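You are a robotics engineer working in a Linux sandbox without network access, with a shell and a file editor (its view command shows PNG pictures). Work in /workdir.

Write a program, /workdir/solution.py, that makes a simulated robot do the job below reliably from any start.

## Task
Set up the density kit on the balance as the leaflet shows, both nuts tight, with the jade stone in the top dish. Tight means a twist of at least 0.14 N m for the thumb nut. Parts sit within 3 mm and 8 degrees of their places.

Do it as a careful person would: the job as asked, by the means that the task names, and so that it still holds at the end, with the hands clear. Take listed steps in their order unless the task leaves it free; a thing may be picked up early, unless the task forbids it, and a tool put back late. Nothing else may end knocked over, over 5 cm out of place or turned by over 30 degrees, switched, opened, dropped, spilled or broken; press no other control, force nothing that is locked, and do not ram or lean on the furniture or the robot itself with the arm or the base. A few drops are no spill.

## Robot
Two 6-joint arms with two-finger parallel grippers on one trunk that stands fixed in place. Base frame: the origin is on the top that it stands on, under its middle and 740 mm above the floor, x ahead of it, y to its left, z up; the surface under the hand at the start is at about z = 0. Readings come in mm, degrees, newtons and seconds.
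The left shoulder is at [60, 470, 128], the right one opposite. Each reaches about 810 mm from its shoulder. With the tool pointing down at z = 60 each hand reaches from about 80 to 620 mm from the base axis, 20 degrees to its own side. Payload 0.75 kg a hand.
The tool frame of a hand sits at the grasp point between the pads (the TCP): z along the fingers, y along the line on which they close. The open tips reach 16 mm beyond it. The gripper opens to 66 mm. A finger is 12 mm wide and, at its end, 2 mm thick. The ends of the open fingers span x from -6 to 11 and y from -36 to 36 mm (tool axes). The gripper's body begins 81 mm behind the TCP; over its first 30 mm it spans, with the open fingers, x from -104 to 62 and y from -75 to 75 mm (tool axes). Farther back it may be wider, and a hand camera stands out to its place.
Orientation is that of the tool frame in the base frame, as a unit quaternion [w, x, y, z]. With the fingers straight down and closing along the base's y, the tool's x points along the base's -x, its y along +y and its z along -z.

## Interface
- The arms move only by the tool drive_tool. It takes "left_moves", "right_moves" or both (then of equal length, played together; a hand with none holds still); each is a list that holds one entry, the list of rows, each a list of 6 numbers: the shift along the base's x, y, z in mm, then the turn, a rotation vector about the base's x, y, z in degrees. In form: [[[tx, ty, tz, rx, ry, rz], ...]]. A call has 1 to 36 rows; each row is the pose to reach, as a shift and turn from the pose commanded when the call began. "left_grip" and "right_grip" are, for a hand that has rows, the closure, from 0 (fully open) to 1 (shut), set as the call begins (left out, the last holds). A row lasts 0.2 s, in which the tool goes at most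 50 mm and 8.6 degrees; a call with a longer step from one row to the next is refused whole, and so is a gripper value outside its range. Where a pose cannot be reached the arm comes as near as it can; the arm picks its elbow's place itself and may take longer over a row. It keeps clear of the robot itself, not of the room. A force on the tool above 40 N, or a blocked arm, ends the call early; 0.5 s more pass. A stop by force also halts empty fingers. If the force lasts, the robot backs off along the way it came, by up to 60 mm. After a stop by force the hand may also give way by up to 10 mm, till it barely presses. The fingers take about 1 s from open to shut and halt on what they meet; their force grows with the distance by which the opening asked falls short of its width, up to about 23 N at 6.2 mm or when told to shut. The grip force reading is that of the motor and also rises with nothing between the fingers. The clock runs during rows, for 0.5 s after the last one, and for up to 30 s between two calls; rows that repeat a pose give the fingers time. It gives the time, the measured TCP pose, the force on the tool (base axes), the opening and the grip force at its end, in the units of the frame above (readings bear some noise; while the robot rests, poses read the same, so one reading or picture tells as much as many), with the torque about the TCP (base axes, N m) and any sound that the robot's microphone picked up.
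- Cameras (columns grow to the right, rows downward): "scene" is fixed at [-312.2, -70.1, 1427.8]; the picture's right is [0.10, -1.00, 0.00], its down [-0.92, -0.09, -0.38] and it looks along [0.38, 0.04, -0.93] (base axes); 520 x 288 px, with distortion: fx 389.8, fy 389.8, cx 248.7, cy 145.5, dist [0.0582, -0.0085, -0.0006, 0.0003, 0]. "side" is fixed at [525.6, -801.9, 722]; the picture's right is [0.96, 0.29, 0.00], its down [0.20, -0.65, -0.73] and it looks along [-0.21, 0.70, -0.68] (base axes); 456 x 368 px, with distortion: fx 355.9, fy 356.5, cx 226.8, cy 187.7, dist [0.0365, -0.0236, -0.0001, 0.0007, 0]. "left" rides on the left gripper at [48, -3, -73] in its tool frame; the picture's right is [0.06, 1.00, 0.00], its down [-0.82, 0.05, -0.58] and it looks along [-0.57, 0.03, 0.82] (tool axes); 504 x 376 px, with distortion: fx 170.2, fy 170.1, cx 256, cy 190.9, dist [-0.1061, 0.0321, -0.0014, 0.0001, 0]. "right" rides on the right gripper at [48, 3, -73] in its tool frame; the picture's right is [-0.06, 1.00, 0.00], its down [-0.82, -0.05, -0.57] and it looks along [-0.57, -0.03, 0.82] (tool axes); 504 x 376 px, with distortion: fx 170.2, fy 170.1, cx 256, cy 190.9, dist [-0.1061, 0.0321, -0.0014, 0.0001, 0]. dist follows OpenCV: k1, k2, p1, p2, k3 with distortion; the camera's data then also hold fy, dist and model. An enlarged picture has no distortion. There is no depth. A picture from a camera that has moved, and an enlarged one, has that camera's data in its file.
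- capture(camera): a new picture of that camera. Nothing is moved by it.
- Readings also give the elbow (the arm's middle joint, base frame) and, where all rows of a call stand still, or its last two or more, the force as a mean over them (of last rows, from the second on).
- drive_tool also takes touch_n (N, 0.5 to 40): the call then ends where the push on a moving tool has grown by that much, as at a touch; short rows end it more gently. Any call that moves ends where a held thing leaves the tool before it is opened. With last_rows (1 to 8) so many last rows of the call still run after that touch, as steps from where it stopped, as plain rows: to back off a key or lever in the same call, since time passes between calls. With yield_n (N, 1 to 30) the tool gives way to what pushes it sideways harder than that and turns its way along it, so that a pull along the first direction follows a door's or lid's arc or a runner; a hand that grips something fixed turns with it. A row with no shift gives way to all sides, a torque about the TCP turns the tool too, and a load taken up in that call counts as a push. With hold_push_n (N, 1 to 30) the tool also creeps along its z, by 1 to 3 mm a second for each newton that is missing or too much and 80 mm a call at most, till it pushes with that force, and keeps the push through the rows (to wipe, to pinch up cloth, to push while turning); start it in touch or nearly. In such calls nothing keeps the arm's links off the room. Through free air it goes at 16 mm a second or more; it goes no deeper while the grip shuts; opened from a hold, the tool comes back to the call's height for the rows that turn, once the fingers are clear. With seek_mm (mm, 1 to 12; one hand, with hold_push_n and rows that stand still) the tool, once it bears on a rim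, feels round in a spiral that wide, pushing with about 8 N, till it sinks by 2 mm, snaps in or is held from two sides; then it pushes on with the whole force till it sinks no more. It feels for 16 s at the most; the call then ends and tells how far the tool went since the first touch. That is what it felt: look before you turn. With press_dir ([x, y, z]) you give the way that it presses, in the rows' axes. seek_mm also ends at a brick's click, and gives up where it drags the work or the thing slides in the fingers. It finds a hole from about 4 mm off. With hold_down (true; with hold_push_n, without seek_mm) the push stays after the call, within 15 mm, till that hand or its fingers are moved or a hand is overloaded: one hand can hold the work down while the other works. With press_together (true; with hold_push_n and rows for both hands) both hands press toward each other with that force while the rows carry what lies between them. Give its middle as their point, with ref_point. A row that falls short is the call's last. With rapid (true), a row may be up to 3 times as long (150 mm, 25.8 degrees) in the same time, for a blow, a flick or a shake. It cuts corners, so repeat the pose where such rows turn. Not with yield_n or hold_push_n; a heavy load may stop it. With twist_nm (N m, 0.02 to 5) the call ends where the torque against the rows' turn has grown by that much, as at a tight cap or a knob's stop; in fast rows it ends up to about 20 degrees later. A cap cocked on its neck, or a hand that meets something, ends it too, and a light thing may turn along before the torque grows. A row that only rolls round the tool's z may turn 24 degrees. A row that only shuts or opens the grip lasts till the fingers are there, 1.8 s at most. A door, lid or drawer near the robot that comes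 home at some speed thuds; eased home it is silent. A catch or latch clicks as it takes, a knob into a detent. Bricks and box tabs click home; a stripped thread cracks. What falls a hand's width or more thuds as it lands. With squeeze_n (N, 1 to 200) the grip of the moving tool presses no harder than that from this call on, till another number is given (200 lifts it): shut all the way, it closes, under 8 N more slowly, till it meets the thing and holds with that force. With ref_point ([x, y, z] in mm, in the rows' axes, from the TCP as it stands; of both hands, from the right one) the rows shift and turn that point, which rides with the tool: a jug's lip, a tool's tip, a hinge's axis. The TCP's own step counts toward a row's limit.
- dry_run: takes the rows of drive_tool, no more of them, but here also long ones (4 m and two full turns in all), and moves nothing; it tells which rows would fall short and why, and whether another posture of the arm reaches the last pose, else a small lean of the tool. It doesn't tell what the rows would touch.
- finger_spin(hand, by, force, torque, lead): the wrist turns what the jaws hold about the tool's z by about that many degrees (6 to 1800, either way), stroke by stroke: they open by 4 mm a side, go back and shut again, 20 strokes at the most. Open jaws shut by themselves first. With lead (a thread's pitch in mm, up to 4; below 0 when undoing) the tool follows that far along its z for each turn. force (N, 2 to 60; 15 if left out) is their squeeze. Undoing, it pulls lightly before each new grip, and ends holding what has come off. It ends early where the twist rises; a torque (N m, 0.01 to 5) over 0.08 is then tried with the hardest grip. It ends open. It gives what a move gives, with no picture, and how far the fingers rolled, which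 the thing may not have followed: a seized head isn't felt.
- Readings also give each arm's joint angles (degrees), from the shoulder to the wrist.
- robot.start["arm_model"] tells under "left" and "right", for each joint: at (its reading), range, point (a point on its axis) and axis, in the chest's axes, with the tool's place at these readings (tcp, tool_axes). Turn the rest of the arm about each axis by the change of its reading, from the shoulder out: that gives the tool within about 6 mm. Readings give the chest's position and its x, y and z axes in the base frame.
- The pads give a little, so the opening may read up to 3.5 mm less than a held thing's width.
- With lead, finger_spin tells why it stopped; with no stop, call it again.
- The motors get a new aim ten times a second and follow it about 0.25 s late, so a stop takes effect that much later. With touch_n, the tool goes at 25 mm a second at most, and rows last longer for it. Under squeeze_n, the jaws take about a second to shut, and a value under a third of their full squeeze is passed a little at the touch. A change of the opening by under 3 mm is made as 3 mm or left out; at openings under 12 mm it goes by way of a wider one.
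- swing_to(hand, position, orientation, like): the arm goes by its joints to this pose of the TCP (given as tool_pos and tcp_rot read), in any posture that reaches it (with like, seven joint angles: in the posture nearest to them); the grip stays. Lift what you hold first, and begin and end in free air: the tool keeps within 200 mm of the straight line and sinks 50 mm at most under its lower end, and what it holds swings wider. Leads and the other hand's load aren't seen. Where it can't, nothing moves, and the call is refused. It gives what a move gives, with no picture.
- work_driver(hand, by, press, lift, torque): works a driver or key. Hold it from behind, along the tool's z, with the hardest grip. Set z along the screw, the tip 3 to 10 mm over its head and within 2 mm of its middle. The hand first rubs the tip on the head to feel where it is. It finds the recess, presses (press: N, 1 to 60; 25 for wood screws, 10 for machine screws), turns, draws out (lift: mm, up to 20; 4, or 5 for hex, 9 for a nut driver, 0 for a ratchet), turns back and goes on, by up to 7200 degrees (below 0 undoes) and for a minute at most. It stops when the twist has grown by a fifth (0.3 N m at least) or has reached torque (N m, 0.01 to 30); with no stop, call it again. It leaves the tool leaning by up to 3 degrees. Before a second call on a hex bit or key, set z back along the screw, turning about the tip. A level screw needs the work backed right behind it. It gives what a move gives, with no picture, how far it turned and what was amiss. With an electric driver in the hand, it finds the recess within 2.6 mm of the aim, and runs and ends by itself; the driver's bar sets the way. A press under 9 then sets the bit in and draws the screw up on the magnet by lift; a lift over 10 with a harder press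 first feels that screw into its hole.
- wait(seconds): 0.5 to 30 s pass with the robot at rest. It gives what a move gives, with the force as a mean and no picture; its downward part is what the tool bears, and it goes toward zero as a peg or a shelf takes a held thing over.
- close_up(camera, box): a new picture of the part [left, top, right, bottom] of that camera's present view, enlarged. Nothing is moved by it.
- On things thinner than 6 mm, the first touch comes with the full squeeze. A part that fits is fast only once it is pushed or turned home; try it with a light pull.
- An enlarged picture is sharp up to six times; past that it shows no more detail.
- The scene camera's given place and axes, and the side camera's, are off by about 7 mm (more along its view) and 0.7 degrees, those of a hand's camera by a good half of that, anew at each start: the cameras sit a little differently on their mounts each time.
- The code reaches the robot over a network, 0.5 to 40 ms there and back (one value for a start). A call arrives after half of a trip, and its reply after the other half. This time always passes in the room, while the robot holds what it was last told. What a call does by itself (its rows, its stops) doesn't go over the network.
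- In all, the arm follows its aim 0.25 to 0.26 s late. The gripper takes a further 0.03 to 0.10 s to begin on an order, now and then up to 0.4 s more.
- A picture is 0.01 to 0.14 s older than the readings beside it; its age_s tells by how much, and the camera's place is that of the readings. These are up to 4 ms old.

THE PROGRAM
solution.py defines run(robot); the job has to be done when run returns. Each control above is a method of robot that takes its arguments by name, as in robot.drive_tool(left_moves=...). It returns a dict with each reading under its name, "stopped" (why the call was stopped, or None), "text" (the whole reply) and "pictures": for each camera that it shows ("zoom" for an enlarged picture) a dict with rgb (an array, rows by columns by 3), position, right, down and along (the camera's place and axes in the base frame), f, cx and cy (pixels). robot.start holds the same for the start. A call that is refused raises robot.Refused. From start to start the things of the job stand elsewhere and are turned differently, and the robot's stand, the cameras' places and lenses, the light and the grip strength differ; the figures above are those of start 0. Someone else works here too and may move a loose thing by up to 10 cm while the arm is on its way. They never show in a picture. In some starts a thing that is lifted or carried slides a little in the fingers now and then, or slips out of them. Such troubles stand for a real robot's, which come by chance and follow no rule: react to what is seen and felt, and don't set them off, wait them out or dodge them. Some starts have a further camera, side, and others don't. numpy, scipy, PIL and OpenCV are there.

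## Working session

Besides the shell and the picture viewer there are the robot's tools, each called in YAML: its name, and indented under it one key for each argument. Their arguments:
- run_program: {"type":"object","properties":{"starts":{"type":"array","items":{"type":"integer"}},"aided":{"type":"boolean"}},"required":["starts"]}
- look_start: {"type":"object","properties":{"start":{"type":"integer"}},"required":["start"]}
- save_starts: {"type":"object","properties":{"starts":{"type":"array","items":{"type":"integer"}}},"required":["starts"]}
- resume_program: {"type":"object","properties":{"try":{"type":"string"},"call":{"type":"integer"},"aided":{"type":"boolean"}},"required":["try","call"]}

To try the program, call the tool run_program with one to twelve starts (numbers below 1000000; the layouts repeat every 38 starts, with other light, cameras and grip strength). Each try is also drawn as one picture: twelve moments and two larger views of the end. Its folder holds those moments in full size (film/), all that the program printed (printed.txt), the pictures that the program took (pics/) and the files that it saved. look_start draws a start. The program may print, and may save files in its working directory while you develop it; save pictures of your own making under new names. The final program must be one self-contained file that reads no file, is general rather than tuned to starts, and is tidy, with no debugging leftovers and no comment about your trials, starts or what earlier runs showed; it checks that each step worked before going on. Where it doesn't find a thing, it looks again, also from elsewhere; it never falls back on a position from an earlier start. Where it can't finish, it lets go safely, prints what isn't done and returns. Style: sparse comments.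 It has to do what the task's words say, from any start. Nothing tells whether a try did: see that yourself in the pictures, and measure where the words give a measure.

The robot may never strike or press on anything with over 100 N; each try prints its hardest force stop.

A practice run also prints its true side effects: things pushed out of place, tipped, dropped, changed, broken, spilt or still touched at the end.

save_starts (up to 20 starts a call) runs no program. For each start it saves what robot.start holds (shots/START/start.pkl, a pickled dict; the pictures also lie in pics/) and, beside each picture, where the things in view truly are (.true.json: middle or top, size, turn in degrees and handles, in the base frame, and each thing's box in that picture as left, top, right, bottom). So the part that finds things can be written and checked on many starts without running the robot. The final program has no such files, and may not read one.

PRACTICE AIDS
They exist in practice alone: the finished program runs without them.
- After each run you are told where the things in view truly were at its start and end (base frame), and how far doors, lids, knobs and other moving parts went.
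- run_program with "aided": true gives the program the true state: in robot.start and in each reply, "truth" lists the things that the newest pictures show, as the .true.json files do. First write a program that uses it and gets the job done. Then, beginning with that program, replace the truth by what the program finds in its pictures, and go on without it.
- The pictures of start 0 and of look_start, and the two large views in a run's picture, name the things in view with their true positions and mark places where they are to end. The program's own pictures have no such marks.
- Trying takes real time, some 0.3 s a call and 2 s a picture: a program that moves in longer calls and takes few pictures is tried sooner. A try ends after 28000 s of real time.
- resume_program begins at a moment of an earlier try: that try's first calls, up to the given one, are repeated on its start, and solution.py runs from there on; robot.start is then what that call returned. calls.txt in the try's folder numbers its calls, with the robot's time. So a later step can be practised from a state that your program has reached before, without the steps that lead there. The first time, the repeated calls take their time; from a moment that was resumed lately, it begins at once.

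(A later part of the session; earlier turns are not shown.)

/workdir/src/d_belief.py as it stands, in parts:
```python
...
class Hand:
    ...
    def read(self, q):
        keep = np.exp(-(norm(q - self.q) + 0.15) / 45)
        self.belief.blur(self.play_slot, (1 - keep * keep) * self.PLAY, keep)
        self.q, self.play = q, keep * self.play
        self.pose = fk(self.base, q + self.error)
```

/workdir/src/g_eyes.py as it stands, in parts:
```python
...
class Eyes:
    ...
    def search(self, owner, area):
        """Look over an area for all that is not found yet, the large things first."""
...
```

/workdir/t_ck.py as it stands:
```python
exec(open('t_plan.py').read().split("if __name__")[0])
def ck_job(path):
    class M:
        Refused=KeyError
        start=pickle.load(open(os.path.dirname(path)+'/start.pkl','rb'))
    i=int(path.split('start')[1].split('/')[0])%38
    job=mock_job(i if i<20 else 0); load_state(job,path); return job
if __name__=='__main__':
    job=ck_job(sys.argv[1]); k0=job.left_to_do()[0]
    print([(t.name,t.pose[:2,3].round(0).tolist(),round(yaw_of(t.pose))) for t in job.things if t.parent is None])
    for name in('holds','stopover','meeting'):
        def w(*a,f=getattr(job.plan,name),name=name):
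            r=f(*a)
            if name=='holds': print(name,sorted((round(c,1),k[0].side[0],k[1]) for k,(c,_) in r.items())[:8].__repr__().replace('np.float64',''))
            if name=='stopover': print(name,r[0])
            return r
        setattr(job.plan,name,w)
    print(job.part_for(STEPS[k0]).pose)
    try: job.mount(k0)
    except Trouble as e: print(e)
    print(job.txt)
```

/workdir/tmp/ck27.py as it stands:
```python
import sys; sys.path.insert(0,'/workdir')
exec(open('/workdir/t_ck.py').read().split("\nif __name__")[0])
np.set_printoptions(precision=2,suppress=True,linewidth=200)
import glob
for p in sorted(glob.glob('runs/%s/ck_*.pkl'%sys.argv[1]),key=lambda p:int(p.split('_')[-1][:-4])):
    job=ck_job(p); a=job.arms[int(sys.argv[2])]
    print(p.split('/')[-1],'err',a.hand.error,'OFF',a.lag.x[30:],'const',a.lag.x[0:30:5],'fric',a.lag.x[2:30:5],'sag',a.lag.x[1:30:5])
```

```bash
cd /workdir; grep -n "STEP (2" runs/037_start25/log.txt | head -2; awk '/STEP \(2, /{f=1} f' runs/037_start25/log.txt | grep -v CHECKPOINT | grep -v "    fit" | cut -c1-165 | head -170; python3 tmp/ck27.py 037_start25 0 | cut -c1-110;  python3 tmp/ck27.py 037_start25 1 | cut -c1-110
```

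```text
131: 190   525 === STEP (2, 'weight') clock 227.5
 190   525 === STEP (2, 'weight') clock 227.5
 191   534 pick left weight tilt 40 q [-34.  33.  93. -51.  33.  80.]
 196   548 settle> True [-0.15  0.35  0.7   0.34  0.06  0.19]
 201   567 settle> True [ 0.73  0.31 -0.52 -0.    0.08  0.29]
 201   567 close_on [ 0.41  0.78  0.32 -0.12  0.02 -0.27]
 202   569 close_on> width 22.6
 204   574 insert left weight q [-50.  12. 113. -49.  31.  75.]
 206   581 see_seat> miss [-1.58  0.97] h 32.2 yaw 0.0 tilt 0.3 sd [0.5 0.2 0.3] F [5.0, -5.3, -2.2]
 207   583 see_seat> miss [-1.47  0.74] h 32.0 yaw 0.0 tilt 0.3 sd [0.4 0.1 0.2] F [5.0, -5.3, -2.2]
 210   590 see_seat> miss [1.05 0.26] h 12.8 yaw -0.0 tilt 0.0 sd [0.4 0.1 0.2] F [0.8, -1.6, 3.0]
 212   598     CATCH UP frame 0.43 -> 0.61 n178 [-0.3   0.01 -0.05  0.03  3.02  0.25]
 212   598 see_seat> miss [ 1.26 -1.4 ] h 10.4 yaw -0.0 tilt 3.2 sd [0.4 0.1 0.2] F [-0.3, 0.3, 2.2]
 214   608 see_seat> miss [1.06 0.3 ] h 5.3 yaw 0.0 tilt 0.4 sd [0.4 0.1 0.2] F [0.2, -1.2, 2.0]
 216   615 see_seat> miss [ 1.18 -0.14] h -0.4 yaw -0.0 tilt 0.5 sd [0.4 0.1 0.2] F [-3.6, 3.0, 1.6]
 216   615 sink> -0.4
 221   634 see_kit> frame [-0.2  -0.2  -0.05  0.03  2.78  0.08]
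 221   635     CATCH UP weight 0.71 -> 0.77 n101 [ 2.07 -0.32 -1.35 -0.17 -1.41  0.01]
 221   635 confirm> weight [  -2.     0.3   -1.3   -2.4    0.4 -180. ]
 221   635 === STEP (3, 'weight') clock 275.3
 225   643 pick right weight tilt 35 q [ 26.   3. 141.  -2.  70.  -2.]
 230   658 settle> True [-1.61  0.11 -3.    0.03  0.49  0.28]
 233   665 settle> True [-0.33  1.04 -0.11 -0.12  0.44 -0.02]
 233   665 close_on [-0.35  1.05 -0.01 -0.1   0.45 -0.05]
 234   668 close_on> width 22.3
 237   675 insert right weight q [ 45.   7. 116.  38.  39. 107.]
 240   689     CATCH UP weight 0.30 -> 0.42 n105 [-2.94  0.18  4.3  -0.07 37.43  0.  ]
 240   689 see_seat> miss [-2.9   0.69] h 36.7 yaw 0.0 tilt 38.7 sd [0.6 0.3 0.8] F [-4.3, -3.8, -1.2]
 241   690     CATCH UP frame 0.58 -> 0.65 n65 [ 0.64 -0.03 -0.86  0.38 -1.61 -0.38]
 242   692 see_seat> miss [-4.16  0.82] h 39.5 yaw 0.0 tilt 37.1 sd [0.7 0.3 0.7] F [-4.3, -3.8, -1.2]
 245   718     CATCH UP frame 0.63 -> 0.70 n181 [-0.36  0.17 -1.2  -0.76  0.67 -1.15]
 246   720     CATCH UP weight 0.44 -> 0.48 n84 [-2.42  0.09  2.77 -0.41  4.09 -0.01]
 246   721 see_seat> miss [-0.27  5.29] h 21.9 yaw 0.0 tilt 5.0 sd [0.7 0.3 0.8] F [2.0, -11.1, 17.7]
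 248   728     CATCH UP frame 0.31 -> 0.73 n180 [-0.53 -0.58  0.21 -3.05  3.13  1.26]
 249   731 see_seat> miss [-0.43  0.69] h 23.2 yaw -0.0 tilt 5.5 sd [0.6 0.2 0.8] F [3.6, -5.8, 26.2]
 251   740     CATCH UP frame 0.50 -> 0.74 n183 [-0.26 -0.26  0.6  -0.8   1.71 -0.07]
 252   743 see_seat> miss [-0.04  5.94] h 23.2 yaw -0.0 tilt 5.0 sd [0.5 0.2 0.7] F [2.2, -6.2, 34.7]
 254   751     CATCH UP frame 0.55 -> 0.66 n201 [ 0.09 -0.3   1.19 -1.21  0.69  0.06]
 255   754 see_seat> miss [4.71 3.87] h 24.8 yaw -0.0 tilt 2.1 sd [0.5 0.2 0.6] F [2.7, -6.1, 24.2]
 257   767 see_seat> miss [6.34 5.22] h 26.3 yaw -0.0 tilt 2.3 sd [0.3 0.2 0.5] F [3.5, -14.9, 21.0]
 259   786 see_seat> miss [7.37 5.34] h 27.9 yaw -0.0 tilt 1.7 sd [0.3 0.2 0.5] F [2.1, -20.6, 21.9]
 261   799     CATCH UP frame 0.53 -> 0.64 n231 [-0.47  0.16  0.49  0.75  0.66 -0.06]
 261   799 see_seat> miss [7.16 6.64] h 27.0 yaw -0.0 tilt 2.5 sd [0.2 0.1 0.4] F [3.7, -20.7, 27.9]
 263   815     CATCH UP frame 0.53 -> 0.63 n220 [ 0.06 -0.13  1.17 -0.41  0.93 -0.01]
 264   819 see_seat> miss [6.56 5.35] h 26.9 yaw -0.0 tilt 2.2 sd [0.3 0.1 0.4] F [4.3, -20.2, 28.1]
 266   832 see_seat> miss [ -4.94 -10.89] h 27.2 yaw 0.0 tilt 1.5 sd [0.4 0.3 0.6] F [-1.7, -1.1, 25.0]
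 269   850 see_seat> miss [ -5.77 -13.25] h 10.3 yaw 0.0 tilt 0.5 sd [0.4 0.4 0.7] F [0.9, 1.3, 3.0]
 272   863 see_seat> miss [-1.36 -7.26] h 13.5 yaw 0.0 tilt 0.2 sd [0.4 0.5 0.7] F [0.4, 0.2, 2.0]
 275   875 see_seat> miss [-0.52 -5.39] h 13.3 yaw 0.0 tilt 0.1 sd [0.4 0.5 0.8] F [0.6, 1.2, 2.3]
 277   882     CATCH UP weight 0.39 -> 0.45 n53 [ 2.37  0.64 -1.51 -0.38  8.02 -0.1 ]
 277   882 see_seat> miss [ 4.34 -4.78] h 11.1 yaw -0.0 tilt 7.2 sd [0.7 0.6 1. ] F [1.0, 1.8, 2.0]
 280   892     CATCH UP weight 0.44 -> 0.52 n33 [-7.42  0.27 -6.29  0.25 21.2   0.79]
 280   892 see_seat> miss [-6.24 -4.84] h 7.8 yaw 0.0 tilt 21.1 sd [1.5 0.8 1.1] F [-0.4, -1.1, 0.9]
 283   904 see_seat> miss [ 0.71 -0.4 ] h 14.0 yaw 0.0 tilt 0.3 sd [1.5 1.  1.3] F [0.8, 2.4, 1.3] UNSEEN
 286   916 see_seat> miss [-1.05 -1.34] h 3.1 yaw -0.0 tilt 0.4 sd [1.5 1.  1.3] F [0.4, 2.7, 2.3] UNSEEN
 289   925 TROUBLE Trouble('the weight is not seen in the hand') see_held<see_seat<sink<tap<insert<mount<advance
 289   925 === STEP (3, 'weight') clock 362.4
 291   928 TROUBLE Trouble('the weight is not seen in the hand') see_held<in_hand<mount<advance
 291   928 === STEP (3, 'weight') clock 362.4
 293   931 TROUBLE Trouble('the weight is not seen in the hand') see_held<in_hand<mount<advance
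 293   931 stow weight
 293   931 put_down [ 300.07 -180.04    0.  ]
 297   962     CATCH UP weight 0.41 -> 0.49 n69 [10.91 -0.17  6.8   0.61 -6.06 -0.21]
 299   976 settle> True [-0.88 -2.25  2.07 -0.   -0.39  0.27]
 304   990 lose weight
 304   990 === STEP (3, 'weight') clock 386.8
 307  1005 look_at> right [ 300 -210    5] d340
 311  1010   FOUND weight right 0.75 [ 312. -185.    6.] yaw 0 lean 0
 311  1010 searched right missing []
 311  1010 examine weight
 313  1017 look_at> right [ 312. -185.    6.] d142
 313  1017 lose weight
 314  1019   FOUND weight right 0.69 [ 312. -184.    6.] yaw -0 lean 0
 315  1026 pick right weight tilt 40 q [  28.   19.  118.   50.   57. -126.]
 320  1038 settle> True [ 0.03 -0.21 -1.16 -0.16 -0.07 -0.03]
 323  1043 settle> True [-0.25 -0.05 -1.05  0.11  0.21  0.08]
 323  1043 close_on [ 0.65  0.21  0.84 -0.15 -0.2   0.02]
 324  1045 close_on> width 22.3
 325  1049 STOPPED stopped in row 6 (right hand): the held thing left the tool; the commanded pose is now the measured one
 325  1049 TROUBLE Trouble('the right arm was stopped: stopped in row 6 (right hand): the held thing left the tool; the commanded pose is now the measured one') slid
 325  1049 lose weight
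 327  1054 === STEP (3, 'weight') clock 426.4
 330  1067 look_at> right [ 300 -210    5] d340
 334  1071   FOUND weight right 0.71 [ 313. -187.    5.] yaw -0 lean 0
 334  1071 searched right missing []
 334  1071 examine weight
 336  1079 look_at> right [ 313. -187.    5.] d142
 336  1079 lose weight
 337  1081   FOUND weight right 0.70 [ 314. -185.    6.] yaw -0 lean 0
 338  1090 pick right weight tilt 40 q [  28.   19.  117.   50.   57. -126.]
 343  1108 settle> True [-0.36 -0.45 -0.66  0.12  0.11  0.19]
 346  1115 settle> True [-0.03 -0.5  -0.91 -0.23  0.04 -0.  ]
 346  1115 close_on [ 0.86  0.25  0.45 -0.12  0.18  0.1 ]
 347  1117 close_on> width 22.3
 349  1124 insert right weight q [ 49.   6. 115.  28.  37. -63.]
 351  1137 see_seat> miss [-0.17  0.3 ] h 35.1 yaw 0.0 tilt 0.1 sd [0.7 0.7 0.8] F [1.1, 0.3, 3.4]
 352  1141 see_seat> miss [-0.27  0.09] h 35.0 yaw 0.0 tilt 0.3 sd [0.6 0.7 0.8] F [1.1, 0.3, 3.4]
 355  1160 see_seat> miss [-0.22 -0.19] h 12.6 yaw -0.0 tilt 0.2 sd [0.5 0.7 0.8] F [0.2, 0.4, 1.4]
 357  1170 see_seat> miss [ 0.84 -0.84] h 6.7 yaw -0.0 tilt 0.1 sd [0.5 0.7 0.8] F [1.9, 0.7, 2.3]
 359  1176 see_seat> miss [ 1.62 -0.19] h 0.5 yaw 0.0 tilt 0.3 sd [0.5 0.7 0.8] F [0.9, 1.7, 3.3]
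 359  1176 sink> 0.5
 364  1190 see_kit> frame [-0.84 -0.55  1.2  -4.88  9.61 -0.45]
 367  1209 look_at> right [ 298. -101.   85.] d143
 368  1211 see_kit> frame [-0.83 -0.56  1.19 -4.87  9.62 -0.46]
 371  1230 look_at> right [ 299. -101.   85.] d143
 372  1231 see_kit> frame [-0.87 -0.56  1.14 -4.85  9.63 -0.47]
 374  1245 look_at> right [ 300. -100.   85.] d143
 375  1247 see_kit> frame [-0.87 -0.55  1.17 -4.87  9.61 -0.47]
 375  1247 lose weight
 375  1247 TROUBLE Trouble('the weight is not in its place') confirm<mount<advance
 377  1254 === STEP (3, 'weight') clock 522.0
 379  1263 look_at> right [ 299. -100.   85.] d143
 380  1264 lose weight
 383  1276 look_at> right [ 300 -180    5] d340
 387  1279   FOUND weight right 0.56 [ 291. -105.   53.] yaw 158 lean 90
 387  1279 searched right missing []
 387  1279 examine weight
 389  1286 look_at> right [ 291. -105.   53.] d143
 389  1286 lose weight
 390  1288   FOUND weight right 0.71 [ 303. -101.   46.] yaw 0 lean 0
 391  1296 pick right weight tilt 50 q [  37.   17.  118.   70.   49. -119.]
 396  1304 settle> True [-0.99  0.61 -0.48  0.12  0.43 -0.01]
 399  1307 settle> True [-0.68 -0.85 -1.    0.14 -0.02 -0.03]
 399  1307 close_on [ 1.2   0.9   0.15  0.06 -0.13 -0.02]
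 400  1309 close_on> width 22.9
 402  1313 insert right weight q [  40.   23.   92.   40.   77. -109.]
 404  1320 see_seat> miss [-1.97  1.35] h 33.2 yaw 0.0 tilt 0.8 sd [0.9 0.8 1. ] F [-5.4, -5.5, -1.3]
 405  1323 see_seat> miss [-1.84  1.35] h 33.1 yaw 0.0 tilt 0.6 sd [0.9 0.8 1. ] F [-5.4, -5.5, -1.3]
 408  1334 see_seat> miss [ 1.47 -0.46] h 13.9 yaw -0.0 tilt 0.1 sd [0.8 0.7 0.9] F [2.2, 1.4, 2.2]
 410  1342 see_seat> miss [0.25 0.43] h 5.5 yaw 0.0 tilt 0.1 sd [0.7 0.7 1. ] F [0.6, 0.2, 1.7]
 412  1347 see_seat> miss [ 0.31 -0.6 ] h -1.3 yaw 0.0 tilt 0.3 sd [0.7 0.7 1. ] F [1.5, 1.0, 2.2]
 412  1347 sink> -1.3
 417  1356 see_kit> frame [-0.9  -0.53  1.16 -4.87  9.6  -0.47]
 419  1365 look_at> right [ 300. -100.   85.] d148
 420  1366 see_kit> frame [-0.91 -0.49  1.18 -4.89  9.58 -0.45]
 422  1376 look_at> right [ 300. -100.   85.] d148
 423  1377 see_kit> frame [-0.9  -0.5   1.18 -4.89  9.58 -0.45]
 426  1391 look_at> right [ 300. -100.   85.] d148
 427  1392 see_kit> frame [-0.91 -0.49  1.17 -4.89  9.58 -0.45]
 427  1392     CATCH UP weight 0.21 -> 0.42 n68 [ -4.17   7.85  -2.81 -11.57   6.35  -0.24]
 427  1392 TROUBLE Trouble('the weight is not in its place') confirm<mount<advance
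 429  1396 === STEP (3, 'weight') clock 615.0
 431  1403 pick right weight tilt 32 q [  43.   22.   90.   31.   78. -121.]
 436  1413 lose weight
 436  1413 TROUBLE Trouble('the weight is not where it was') still_there<pick<fetch<mount<advance
 440  1422 END clock 640.9 cpu 107
ck_0_75.pkl err [-0.14 -0.39  0.5  -0.45 -1.41  0.35] OFF [-1.17  0.15  6.02  0.51 -0.9  -0.02] const [ 0.05 -
ck_1_135.pkl err [-0.1  -0.23  0.3  -0.53 -1.28  0.5 ] OFF [ 0.    0.17  5.77  0.56 -0.82 -0.07] const [ 0.05 
ck_1_151.pkl err [-0.13 -0.06 -0.03 -0.51 -1.1   0.26] OFF [ 0.72 -0.24  4.11  0.44 -0.56 -0.09] const [ 0.06 
ck_2_190.pkl err [-0.18 -0.03 -0.06 -0.46 -1.    0.21] OFF [ 1.33 -2.04  6.4   0.74 -1.06  0.06] const [ 0.01 
ck_3_221.pkl err [-0.07  0.06 -0.16 -0.57 -1.11  0.51] OFF [ 1.77 -1.65  6.82  0.69 -1.07 -0.04] const [ 0.   
ck_3_289.pkl err [-0.25 -0.13  0.09 -0.55 -1.07  0.5 ] OFF [ 1.9  -1.57  6.86  0.68 -1.08 -0.06] const [ 0.01 
ck_3_291.pkl err [-0.25 -0.13  0.09 -0.55 -1.07  0.5 ] OFF [ 1.9  -1.57  6.86  0.68 -1.08 -0.06] const [ 0.01 
ck_3_304.pkl err [-0.25 -0.13  0.09 -0.55 -1.07  0.5 ] OFF [ 1.9  -1.57  6.86  0.68 -1.08 -0.06] const [ 0.01 
ck_3_327.pkl err [-0.17 -0.15  0.13 -0.54 -1.07  0.51] OFF [ 1.9  -1.57  6.86  0.68 -1.08 -0.06] const [ 0.01 
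ck_3_377.pkl err [-0.08 -0.26  0.25 -0.59 -1.09  0.6 ] OFF [ 1.9  -1.57  6.86  0.68 -1.08 -0.06] const [ 0.01 
ck_3_429.pkl err [ 0.04 -0.33  0.33 -0.6  -1.11  0.65] OFF [ 1.9  -1.57  6.86  0.68 -1.08 -0.06] const [ 0.01 
ck_0_75.pkl err [-2.   -1.13  0.94  4.79 -0.15 -2.27] OFF [-0.63 -2.97 12.58 -1.17 -1.02  0.13] const [-0.04 -
ck_1_135.pkl err [-2.01 -1.12  0.92  4.81 -0.15 -2.22] OFF [-0.63 -2.97 12.58 -1.17 -1.02  0.13] const [-0.04 
ck_1_151.pkl err [-2.08 -1.22  1.06  4.84 -0.21 -2.49] OFF [-0.63 -2.97 12.58 -1.17 -1.02  0.13] const [-0.04 
ck_2_190.pkl err [-2.09 -1.22  1.07  4.86 -0.19 -2.5 ] OFF [-0.63 -2.97 12.58 -1.17 -1.02  0.13] const [-0.04 
ck_3_221.pkl err [-2.14 -1.19  1.03  4.88 -0.16 -2.43] OFF [-0.63 -2.97 12.58 -1.17 -1.02  0.13] const [-0.04 
ck_3_289.pkl err [-1.98 -1.13  1.06  5.03 -0.23 -2.21] OFF [-1.58 -1.53 11.37 -1.51 -0.72  0.06] const [-0.05 
ck_3_291.pkl err [-1.98 -1.13  1.06  5.03 -0.23 -2.21] OFF [-1.58 -1.53 11.37 -1.51 -0.72  0.06] const [-0.05 
ck_3_304.pkl err [-1.99 -1.22  1.03  4.97 -0.13 -2.16] OFF [-1.46 -1.75 11.71 -1.5  -0.63  0.07] const [-0.06 
ck_3_327.pkl err [-2.05 -1.04  0.8   4.94 -0.19 -2.26] OFF [ 1.3   0.69  4.18  0.53 -0.1  -0.25] const [-0.12 
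ck_3_377.pkl err [-2.1  -0.92  0.53  5.1  -0.03 -2.25] OFF [ 3.04  1.58  5.98  0.98 -0.01 -0.42] const [-0.12 
ck_3_429.pkl err [-2.17 -0.6   0.42  4.99  0.12 -2.39] OFF [ 2.97  1.49  5.47  0.94  0.04 -0.38] const [-0.06 
```

View /workdir/runs/037_start25/film.png

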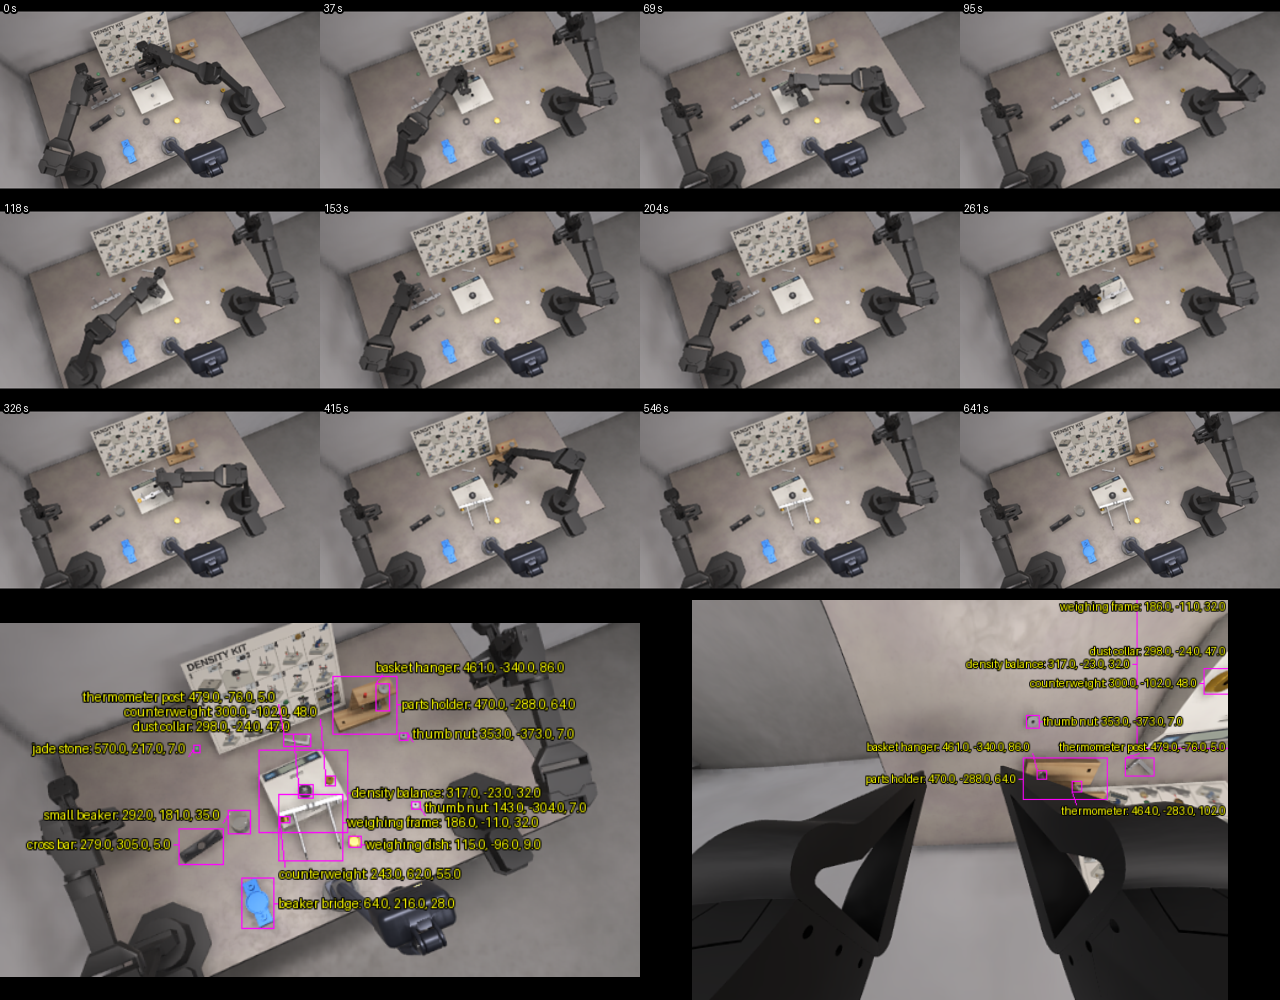

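```bash
cd /workdir; cat > tmp/bears.py <<'E'
import re,glob,sys
gate=dict(collar=22.5,frame=11,weight=11,bridge=5,beaker=6,post=16,thermometer=68,bar=22,nut=7.2,hanger=102,dish=7,jade=3)
n=0
for d in sorted(glob.glob('runs/03[0-7]_*')):
    try: L=open(d+'/log.txt').read().split('\n')
    except: continue
    name=None
    for l in L:
        m=re.search(r' insert \w+ (\w+) ',l)
        if m: name=m[1]
        m=re.search(r'^ *(\d+).*see_seat> .* h (-?[\d.]+) .*tilt ([\d.]+).*F \[(.*)\]',l)
        if m and name:
            n+=1
            h=float(m[2]); F=[float(x) for x in m[4].split(',')]
            if F[2]>12 and h>gate[name]+3 or float(m[3])>9: print(d[5:],m[1],name,'h-gate %.1f'%(h-gate[name]),'tilt',m[3],F)
print(n)
E
python3 tmp/bears.py | tail -60; python3 v.py 037_start25 240-266 4 0.6; grep -n "def gripper" -A22 src/c_models.py; grep -n "def turn\b" -A6 src/a_kin.py; grep -n "def moved" -A6 src/a_kin.py;  grep -n "def diff" -A6 src/a_kin.py
```

```text
037_start25 240 weight h-gate 25.7 tilt 38.7 [-4.3, -3.8, -1.2]
037_start25 242 weight h-gate 28.5 tilt 37.1 [-4.3, -3.8, -1.2]
037_start25 246 weight h-gate 10.9 tilt 5.0 [2.0, -11.1, 17.7]
037_start25 249 weight h-gate 12.2 tilt 5.5 [3.6, -5.8, 26.2]
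037_start25 252 weight h-gate 12.2 tilt 5.0 [2.2, -6.2, 34.7]
037_start25 255 weight h-gate 13.8 tilt 2.1 [2.7, -6.1, 24.2]
037_start25 257 weight h-gate 15.3 tilt 2.3 [3.5, -14.9, 21.0]
037_start25 259 weight h-gate 16.9 tilt 1.7 [2.1, -20.6, 21.9]
037_start25 261 weight h-gate 16.0 tilt 2.5 [3.7, -20.7, 27.9]
037_start25 264 weight h-gate 15.9 tilt 2.2 [4.3, -20.2, 28.1]
037_start25 266 weight h-gate 16.2 tilt 1.5 [-1.7, -1.1, 25.0]
037_start25 280 weight h-gate -3.2 tilt 21.1 [-0.4, -1.1, 0.9]
037_start27 96 collar h-gate 1.1 tilt 9.5 [0.3, 0.6, 3.3]
037_start27 450 bridge h-gate 13.4 tilt 11.7 [3.7, 3.0, 0.1]
3241
118:def gripper_shapes():
119-    body = Shape()
120-    for xs, y, zs in (((-27, 27), 75, (-115, -81)), ((-35, 32), 32, (-215, -115)), ((-106, -30), 24, (-135, -80)),
121-                      ((27, 66), 17, (-102, -62))):
122-        body.box(xs, (-y, y), zs, w=0)
123-    cuts = ((-1.5, 9.5, 2, 16.1), (-7, 12.5, 10, 0), (-22, 24, 40, -48), (-22, 24, 42, -81))
124-    fingers = {k: Shape() for k in (-1, 1)}
125-    for k, finger in fingers.items():
126-        finger.hull([(x, k * y, z) for x0, x1, thick, z in cuts for x in (x0, x1) for y in (0, thick)], w=0)
127-    return body, fingers
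128-
129-
130-def fingertips_shape(width):
131-    """The fingers' edges that the hand's camera sees, in the tool's frame."""
132-    s = Shape(clear=True)
133-    a, b = np.array([9.015, 0.132, 16.127]), np.array([-0.974, -0.142, 15.322])
134-    da, db = np.array([0.181, 0.496, -1]), np.array([-0.367, 0.103, -1])
135-    for k in (-1, 1):
136-        for ends in ((a + 0.06 * (b - a), b + 0.06 * (a - b)), (a + da / 2, a + 30 * da), (b + db / 2, b + 45 * db)):
137-            s.line(*((np.array(ends) + (0, width / 2, 0)) * (1, k, 1)), (1, 0, -1), (-1, 0, 1))
138-    s.rod(1, -1, 0)
139-    return s
140-
--
247:def gripper(T, width):
248-    return [(BODY, T)] + [(FINGERS[k], T @ shift(y=k * width / 2)) for k in (-1, 1)]
43:def turn(v):
44-    return pose(R=cv2.Rodrigues(np.radians(np.asarray(v, float)))[0])
45-
46-
47-def _axis_turn(a, i, j):
48-    c, s = np.cos(np.radians(a)), np.sin(np.radians(a))
49-    T = np.eye(4)
84:def moved(T, d):
85-    return pose(T[:3, 3] + d[:3], turn(d[3:])[:3, :3] @ T[:3, :3])
86-
87-
88-def yaw_of(T):
89-    return float(np.degrees(np.arctan2(T[1, 0] - T[0, 1], T[0, 0] + T[1, 1])))
90-
79:def diff(A, B):
80-    """Shift and turn, in the outer frame, that take pose B to pose A."""
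81-    return np.r_[A[:3, 3] - B[:3, 3], rotvec(A[:3, :3] @ B[:3, :3].T)]
82-
83-
84-def moved(T, d):
85-    return pose(T[:3, 3] + d[:3], turn(d[3:])[:3, :3] @ T[:3, :3])
```

View /workdir/tmp/a.png

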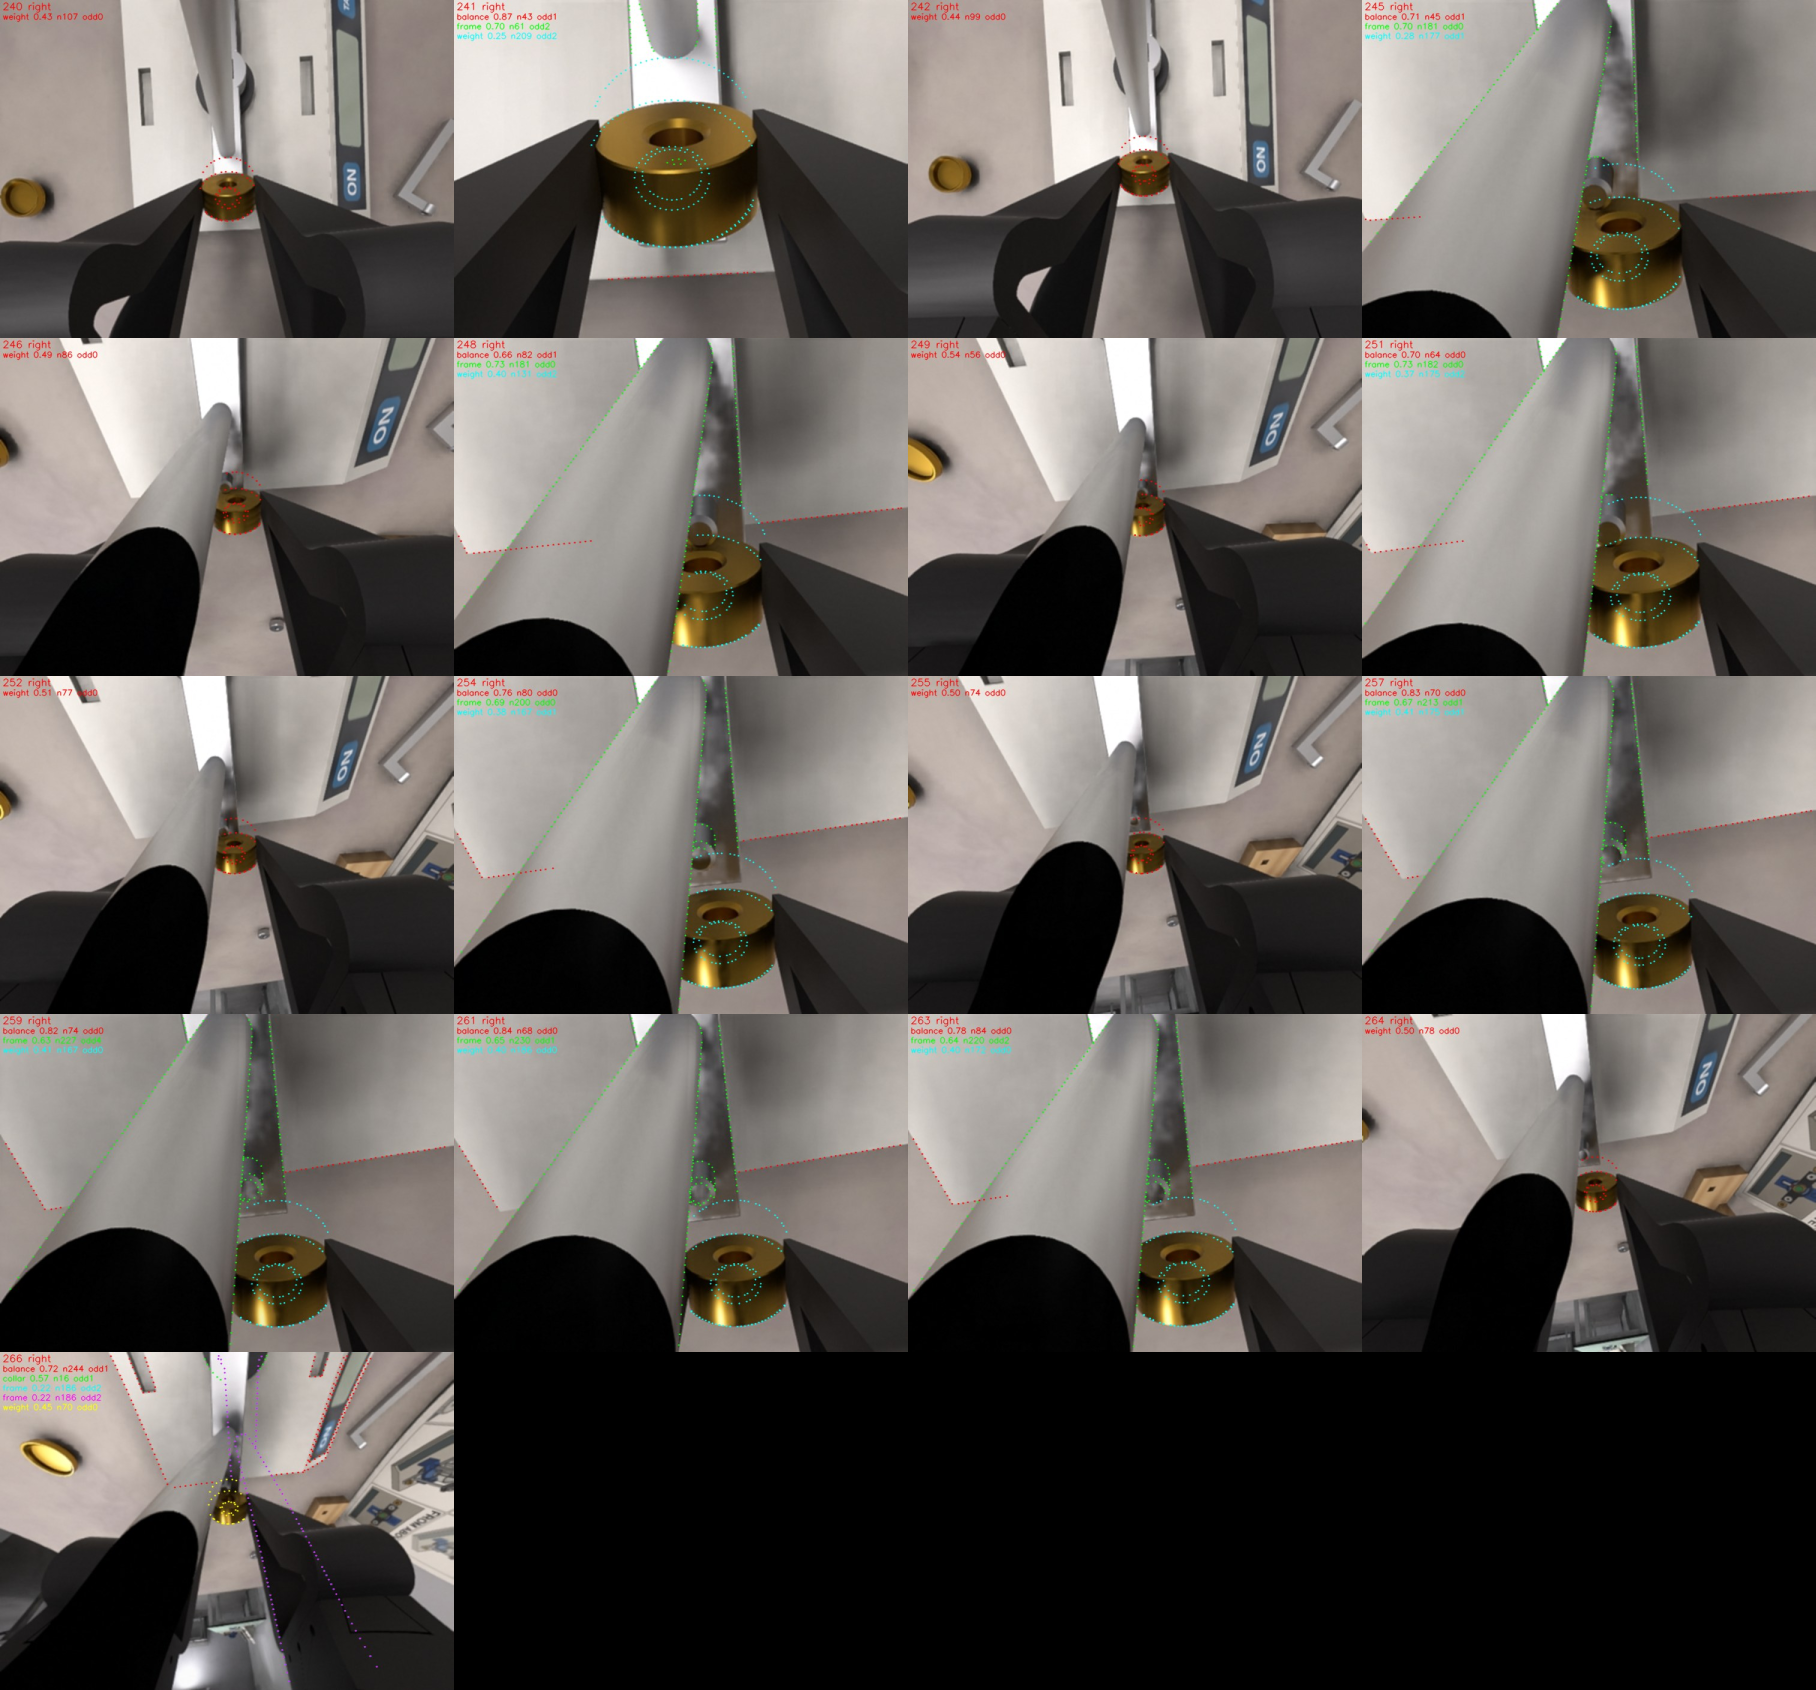

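```bash
cd /workdir; sed -n '/^def fit/,/^def scan/p' src/b_vision.py | head -150; sed -n '/^def refine/,/^def /p' src/b_vision.py | head -5; grep -n "^def \|^class " src/b_vision.py; ls runs/037_start25/m | head -400 | tr '\n' ' ' | cut -c1-900; cat dev_tail.py | head -120
```

```text
def fit(views, group, T0, cov, keep=4):
    """Search the first view for the group near the pose T0, then refine in all."""
    pic, C, others = views[0]
    o = group_outline(pic, group, inv(C) @ T0, [(s, inv(C) @ S) for s, S in others])
    if len(o.w) < 8:
        return None
    starts, blur = candidates(pic, o, inv(C) @ T0, cov, keep)
    info = np.linalg.inv(cov + 1e-6 * np.eye(6))
    fits = [f for f in (refine(views, group, T0, info, x, 1.5 + 0.9 * blur) for x in starts) if f]
    return max(fits, key=lambda f: f.score - 0.004 * f.odd, default=None)


def scan(pic, C, shape, rest, yaws, area, free, keep):
def refine(views, group, T0, info, x0, spread):
    """Fit the group's pose to the edges in views, each a (picture, camera's pose, hiding shapes)."""
    T = T0 @ twist(x0)
    for spreads in ([spread, spread, 0.7 * spread], [0.6 * spread + 0.3, 1.1, 0.9], [0.9, 0.7, 0.6, 0.6]):
        rows = []
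4:class Shape:
164:def gap(a, A, b, B, limit):
174:class Picture:
247:def stitch(tiles):
262:def outline(pic, shape, T, others=(), spacing=4.0):
285:def edges_near(pic, o, reach, most=5):
304:def twist(x):
308:def untwist(T):
312:def pixel_rates(pic, T, o):
319:def solve_edges(J, at, sure, w, info, mean, spreads):
332:def group_outline(pic, group, T, others, spacing=4.0):
343:def candidates(pic, o, T, cov, keep=5, limit=12000):
383:def refine(views, group, T0, info, x0, spread):
405:def fit(views, group, T0, cov, keep=4):
417:def scan(pic, C, shape, rest, yaws, area, free, keep):
459:def adjoint(T):
465:def spread(*s):
0024.pkl 0026.pkl 0028.pkl 0031.pkl 0034.pkl 0036.pkl 0038.pkl 0042.pkl 0044.pkl 0047.pkl 0110.pkl 0112.pkl 0114.pkl 0118.pkl 0120.pkl 0121.pkl 0124.pkl 0126.pkl 0130.pkl 0135.pkl 0139.pkl 0141.pkl 0144.pkl 0164.pkl 0166.pkl 0168.pkl 0173.pkl 0175.pkl 0176.pkl 0179.pkl 0181.pkl 0183.pkl 0185.pkl 0190.pkl 0194.pkl 0196.pkl 0198.pkl 0204.pkl 0206.pkl 0207.pkl 0210.pkl 0212.pkl 0214.pkl 0216.pkl 0221.pkl 0228.pkl 0230.pkl 0232.pkl 0236.pkl 0237.pkl 0239.pkl 0240.pkl 0241.pkl 0242.pkl 0245.pkl 0246.pkl 0248.pkl 0249.pkl 0251.pkl 0252.pkl 0254.pkl 0255.pkl 0257.pkl 0259.pkl 0261.pkl 0263.pkl 0264.pkl 0266.pkl 0268.pkl 0269.pkl 0271.pkl 0272.pkl 0274.pkl 0275.pkl 0277.pkl 0279.pkl 0280.pkl 0282.pkl 0283.pkl 0285.pkl 0286.pkl 0288.pkl 0289.pkl 0290.pkl 0291.pkl 0292.pkl 0293.pkl 0296.pkl 0297.pkl 0318.pkl 0320.pkl 0322.pkl 0341.pkl 0343.pkl 0345.pkl 0349.pkl 0351.pkl 0352.pkl 0355.pkl 0357.pkl 


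# ================================================================ DEV ONLY
import pickle, time, traceback, os, sys
np.set_printoptions(precision=2, suppress=True, linewidth=200)
class Recorder:
    def __init__(s, robot, n0=0):
        s.robot, s.start, s.n, s.log, s.clock = robot, robot.start, n0, [], 0
        s.Refused = getattr(robot, 'Refused', Exception)
    def __getattr__(s, name):
        def call(**k):
            r = getattr(s.robot, name)(**k); s.n += 1; s.clock = r.get('clock', s.clock)
            s.log.append((s.n, name, k, {a: b for a, b in r.items() if a not in ('pictures',)}))
            if r.get('stopped'): say('STOPPED', r['stopped'])
            if 'sound' in r.get('text', '') or 'heard' in r.get('text', ''): say('SOUND', [l for l in r['text'].split('\n') if 'sound' in l or 'heard' in l])
            return r
        return call
REC = None; OUT = None; T0 = time.time()
def say(*a):
    if OUT: print('%4d %5.0f' % (REC.n, time.time() - T0), *a, file=OUT, flush=True)
JOBKEYS = ('ready', 'inspected')
def save_state(job, path, extra=None):
    nodes = job.belief.nodes; ix = lambda n: None if n is None else nodes.index(n)
    st = dict(P=job.belief.P, n=REC.n, extra=extra, placed={k: ix(t) for k, t in job.placed.items()}, nodes=[], arms=[], job={k: getattr(job, k) for k in JOBKEYS}, last=job.arms.index(job.last))
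    for n in nodes:
        st['nodes'].append({k: (ix(v) if k == 'parent' else v) for k, v in vars(n).items() if k in ('parent', 'local', 'located', 'doubtful', 'sure', 'fell', 'missed', 'turned', 'firm', 'q', 'offset', 'play') })
    for a in job.arms: st['arms'].append(dict(x=a.lag.x, P=a.lag.P, held=ix(a.held), plain={k: getattr(a, k) for k in ('aim', 'width', 'known', 'held_width', 'unseen', 'reply') if k != 'reply'}))
    pickle.dump(st, open(path, 'wb'))
def load_state(job, path):
    st = pickle.load(open(path, 'rb')); nodes = job.belief.nodes; job.belief.P = st['P']
    for n, d in zip(nodes, st['nodes']):
        for k, v in d.items(): k != 'tight' and setattr(n, k, (None if v is None else nodes[v]) if k == 'parent' else v)
    for a, d in zip(job.arms, st['arms']):
        a.lag.x, a.lag.P, a.held = d['x'], d['P'], None if d['held'] is None else nodes[d['held']]; vars(a).update(d['plain'])
        a.hand.nudge(np.zeros(len(st['P'])))
    job.placed = {k: nodes[i] for k, i in st['placed'].items()}; vars(job).update(st['job']); job.last = job.arms[st['last']]
    return st
def truth_pose(t):
    c = np.array(t['centre'], float); n = t['name']
    if n == 'density balance': return shift(c[0], c[1]) @ rz(t['yaw']) @ shift(y=20)
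    if n == 'leaflet': return shift(c[0], c[1]) @ rz(t['yaw']) @ shift(y=-96)
    if n == 'thermometer post': return None
    return shift(c[0], c[1], t['foot_top_z'][0]) @ rz(t['yaw'])
NAMES = {'density balance': 'balance', 'dust collar': 'collar', 'weighing frame': 'frame', 'counterweight': 'weight', 'beaker bridge': 'bridge', 'small beaker': 'beaker', 'thermometer post': 'post', 'thermometer': 'thermometer', 'cross bar': 'bar', 'basket hanger': 'hanger', 'weighing dish': 'dish', 'jade stone': 'jade', 'thumb nut': 'nut', 'parts holder': 'holder', 'leaflet': 'leaflet'}
def post_poses(t):
    c = np.array(t['centre'], float); up = t['foot_top_z'][1] > 20
    rests = [rx(90)] if up else [rx(90) @ rz(90), rx(90) @ rz(-90)]
    return [pose([c[0], c[1], 17.3 if up else 4.9]) @ rz(t['yaw'] + a) @ R @ shift(0, -13.3, -39) for R in rests for a in (0, 90, 180, 270)]
def set_truth(job, truth, post=0):
    for t in truth:
        name = NAMES[t['name']]; th = next((x for x in job.things if x.name == name and not x.located), None)
        if th is None: continue
        T = post_poses(t)[post] if name == 'post' else truth_pose(t)
        A = adjoint(inv(T) @ pose(T[:3, 3]))
        th.put(None, T, A @ (spread(2, 2, 0, 0, 0, 2 if th.kind.period else .1) + spread(0, 0, .3, .15, .15, 0)) @ A.T); th.located = True
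SHOW = {'n': None}
def flush_show():
    if SHOW['n'] is not None: cv2.imwrite('v/%04d.jpg' % SHOW['n'], SHOW['im'], [1, 88]); SHOW['n'] = None
def hook(job):
    os.makedirs('v', exist_ok=True); os.makedirs('m', exist_ok=True)
    measure = job.eyes.measure
    def m(node, group, pic, owner, screens, wider=0):
        T_before, doubt = node.pose, job.belief.doubt(node, owner.camera)
        f = measure(node, group, pic, owner, screens, wider); name = getattr(node, 'name', 'fingers'); shape = group[0][0]
        if sys._getframe(2).f_code.co_name == 'catch_up' or sys._getframe(1).f_code.co_name == 'catch_up':
            SHOW['cu'] = SHOW.get('cu', [])[-1:] + [f]
            a = SHOW['cu'][0]
            if np.ndim(wider) and f and f.count > 25 and f.score > max(GOOD_FIT, a.score + .04 if a and a.odd < 25 else 0): say('    CATCH UP %s %.2f -> %.2f n%d' % (name, a.score if a else 0, f.score, f.count), untwist(inv(T_before) @ f.T))
            return f
        if SHOW['n'] != REC.n:
            flush_show(); SHOW.update(n=REC.n, im=cv2.resize(cv2.cvtColor(pic.rgb, cv2.COLOR_RGB2BGR), None, fx=1.5, fy=1.5), k=0, recs=[])
            cv2.putText(SHOW['im'], '%d %s' % (REC.n, owner.side), (4, 16), 0, .55, (0, 0, 255), 1, cv2.LINE_AA)
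        if f and f.count >= 14:
            C = inv(owner.camera.pose); o = outline(pic, shape, C @ f.T, [(s, C @ S) for s, S in screens], 6)
            col = [(0, 0, 255), (0, 255, 0), (255, 255, 0), (255, 0, 255), (0, 255, 255)][SHOW['k'] % 5]; SHOW['k'] += 1
            for u in o.u: cv2.circle(SHOW['im'], tuple(int(round(a)) for a in ((u + .5) * 1.5 - .5) * 8), 6, col, -1, cv2.LINE_AA, 3)
            cv2.putText(SHOW['im'], '%s %.2f n%d odd%.0f' % (name, f.score, f.count, f.odd), (4, 16 + 16 * SHOW['k']), 0, .45, col, 1, cv2.LINE_AA)
            say('    fit %s%s %.2f n%d odd %.1f' % (name, '', f.score, f.count, f.odd), untwist(inv(T_before) @ f.T))
            SHOW['recs'].append(dict(name=name, T=C @ f.T, T0=C @ T_before, doubt=doubt, score=f.score, count=f.count, odd=f.odd, held=getattr(owner, 'held', None) is node))
            st = dict(recs=SHOW['recs'], side=owner.side, cam=dict(f=pic.f[0], fy=pic.f[1], cx=pic.c[0], cy=pic.c[1], dist=pic.dist), C=owner.camera.pose,
                      things=[(t.name, C @ t.pose) for t in job.things if t.found], hands=[(a.side, C @ a.hand.pose, a.width) for a in job.arms])
            pickle.dump(st, open('m/%04d.pkl' % REC.n, 'wb'))
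        return f
    job.eyes.measure = m
    def wrap_(name, before=None, after=None):
        fn = getattr(job, name, None)
        if fn is None: return
        def w(*a, **k):
            if before: say(name, before(*a, **k))
            r = fn(*a, **k)
            if after and after(r, *a, **k): say(name + '>', after(r, *a, **k))
            return r
        setattr(job, name, w)
    def rel(arm, base, seat, s):
        miss, h = job.stance(arm.held, base, seat, s); T = inv(seat) @ arm.held.on(base); sd = np.sqrt(np.diag(job.belief.doubt(arm.held, base)))
        return 'miss %s h %.1f yaw %.1f tilt %.1f sd %s F %s%s' % (miss[:2], h, miss[5], angle(T[:3, 2], UP), sd[:3].round(1), arm.reply[arm.side + '_force'], ' UNSEEN' * bool(arm.unseen))
    rq = lambda q: None if q is None else q.round(0)
    wrap_('check_again', lambda k: STEPS[k].name); wrap_('centre', lambda arm, t, s: untwist(inv(job.seat_of(s)[1]) @ t.on(job.seat_of(s)[0])).round(1))
    tilt = lambda T: 'tilt %.0f' % angle(T[:3, 2], -UP)
    wrap_('pick', lambda arm, thing, G, width, lift, *a: '%s %s %s q %s' % (arm.side, thing.name, tilt(thing.pose @ G), rq(ik(arm.base, thing.pose @ G))))
    wrap_('close_on', lambda arm, thing, G, width: untwist(inv(G) @ inv(thing.pose) @ arm.hand.pose), lambda r, arm, thing, G, width: 'width %.1f' % arm.width)
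    wrap_('sink', None, lambda r, arm, *a: '%.1f' % r)
    wrap_('insert', lambda arm, base, seat, s, *a: '%s %s q %s' % (arm.side, s.name, rq(ik(arm.base, base.pose @ seat @ inv(arm.held.local)))))
    wrap_('see_seat', None, lambda r, arm, base, seat, s, *a, **k: '%s%s' % (rel(arm, base, seat, s), '' if r else ' NOKIT'))
    wrap_('lose', lambda t, *a: t.name); wrap_('stow', lambda arm: arm.held.name); wrap_('look_at', None, lambda r, p, d, *a: '%s %s d%.0f' % (r and r.side, np.round(p), d)); wrap_('examine', lambda t: t.name); wrap_('find_again', lambda arm, t: t.name); wrap_('regrip', lambda *a: '')
    wrap_('confirm', None, lambda r, arm, t, s, *a: '%s %s' % (t.name, untwist(inv(job.seat_of(s)[1]) @ t.on(job.seat_of(s)[0])).round(1)))
    adopt, search, attempt, advance = job.eyes.adopt, job.eyes.search, job.attempt, job.advance
    def adopt_(t, f, owner): adopt(t, f, owner); say('  FOUND', t.name, owner.side, '%.2f' % f.worth, t.middle.round(0), 'yaw %.0f lean %.0f' % (yaw_of(t.pose), angle(t.pose[:3, 2], UP)))
    def search_(owner, area, *a): search(owner, area, *a); say('searched', owner.side, 'missing', [t.name for t in job.things if not t.found])
    def attempt_(action):
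        def act():
            try: action()
            except Exception as e:
                tb = traceback.extract_tb(sys.exc_info()[2]); say('TROUBLE', repr(e)[:170], '<'.join(f.name for f in tb[::-1] if f.name not in ('w', 'act', 'moving', 'advance_')))
                if not isinstance(e, Trouble): say(traceback.format_exc())
                raise
        return attempt(act)
    def advance_():
        todo = job.left_to_do(); tag = '%d_%d' % (todo[0] if todo else 14, REC.n)
        if job.ready: checkpoint(job, tag); say('=== STEP', (todo[0], STEPS[todo[0]].name) if todo else 'inspect', 'clock', REC.clock)
```

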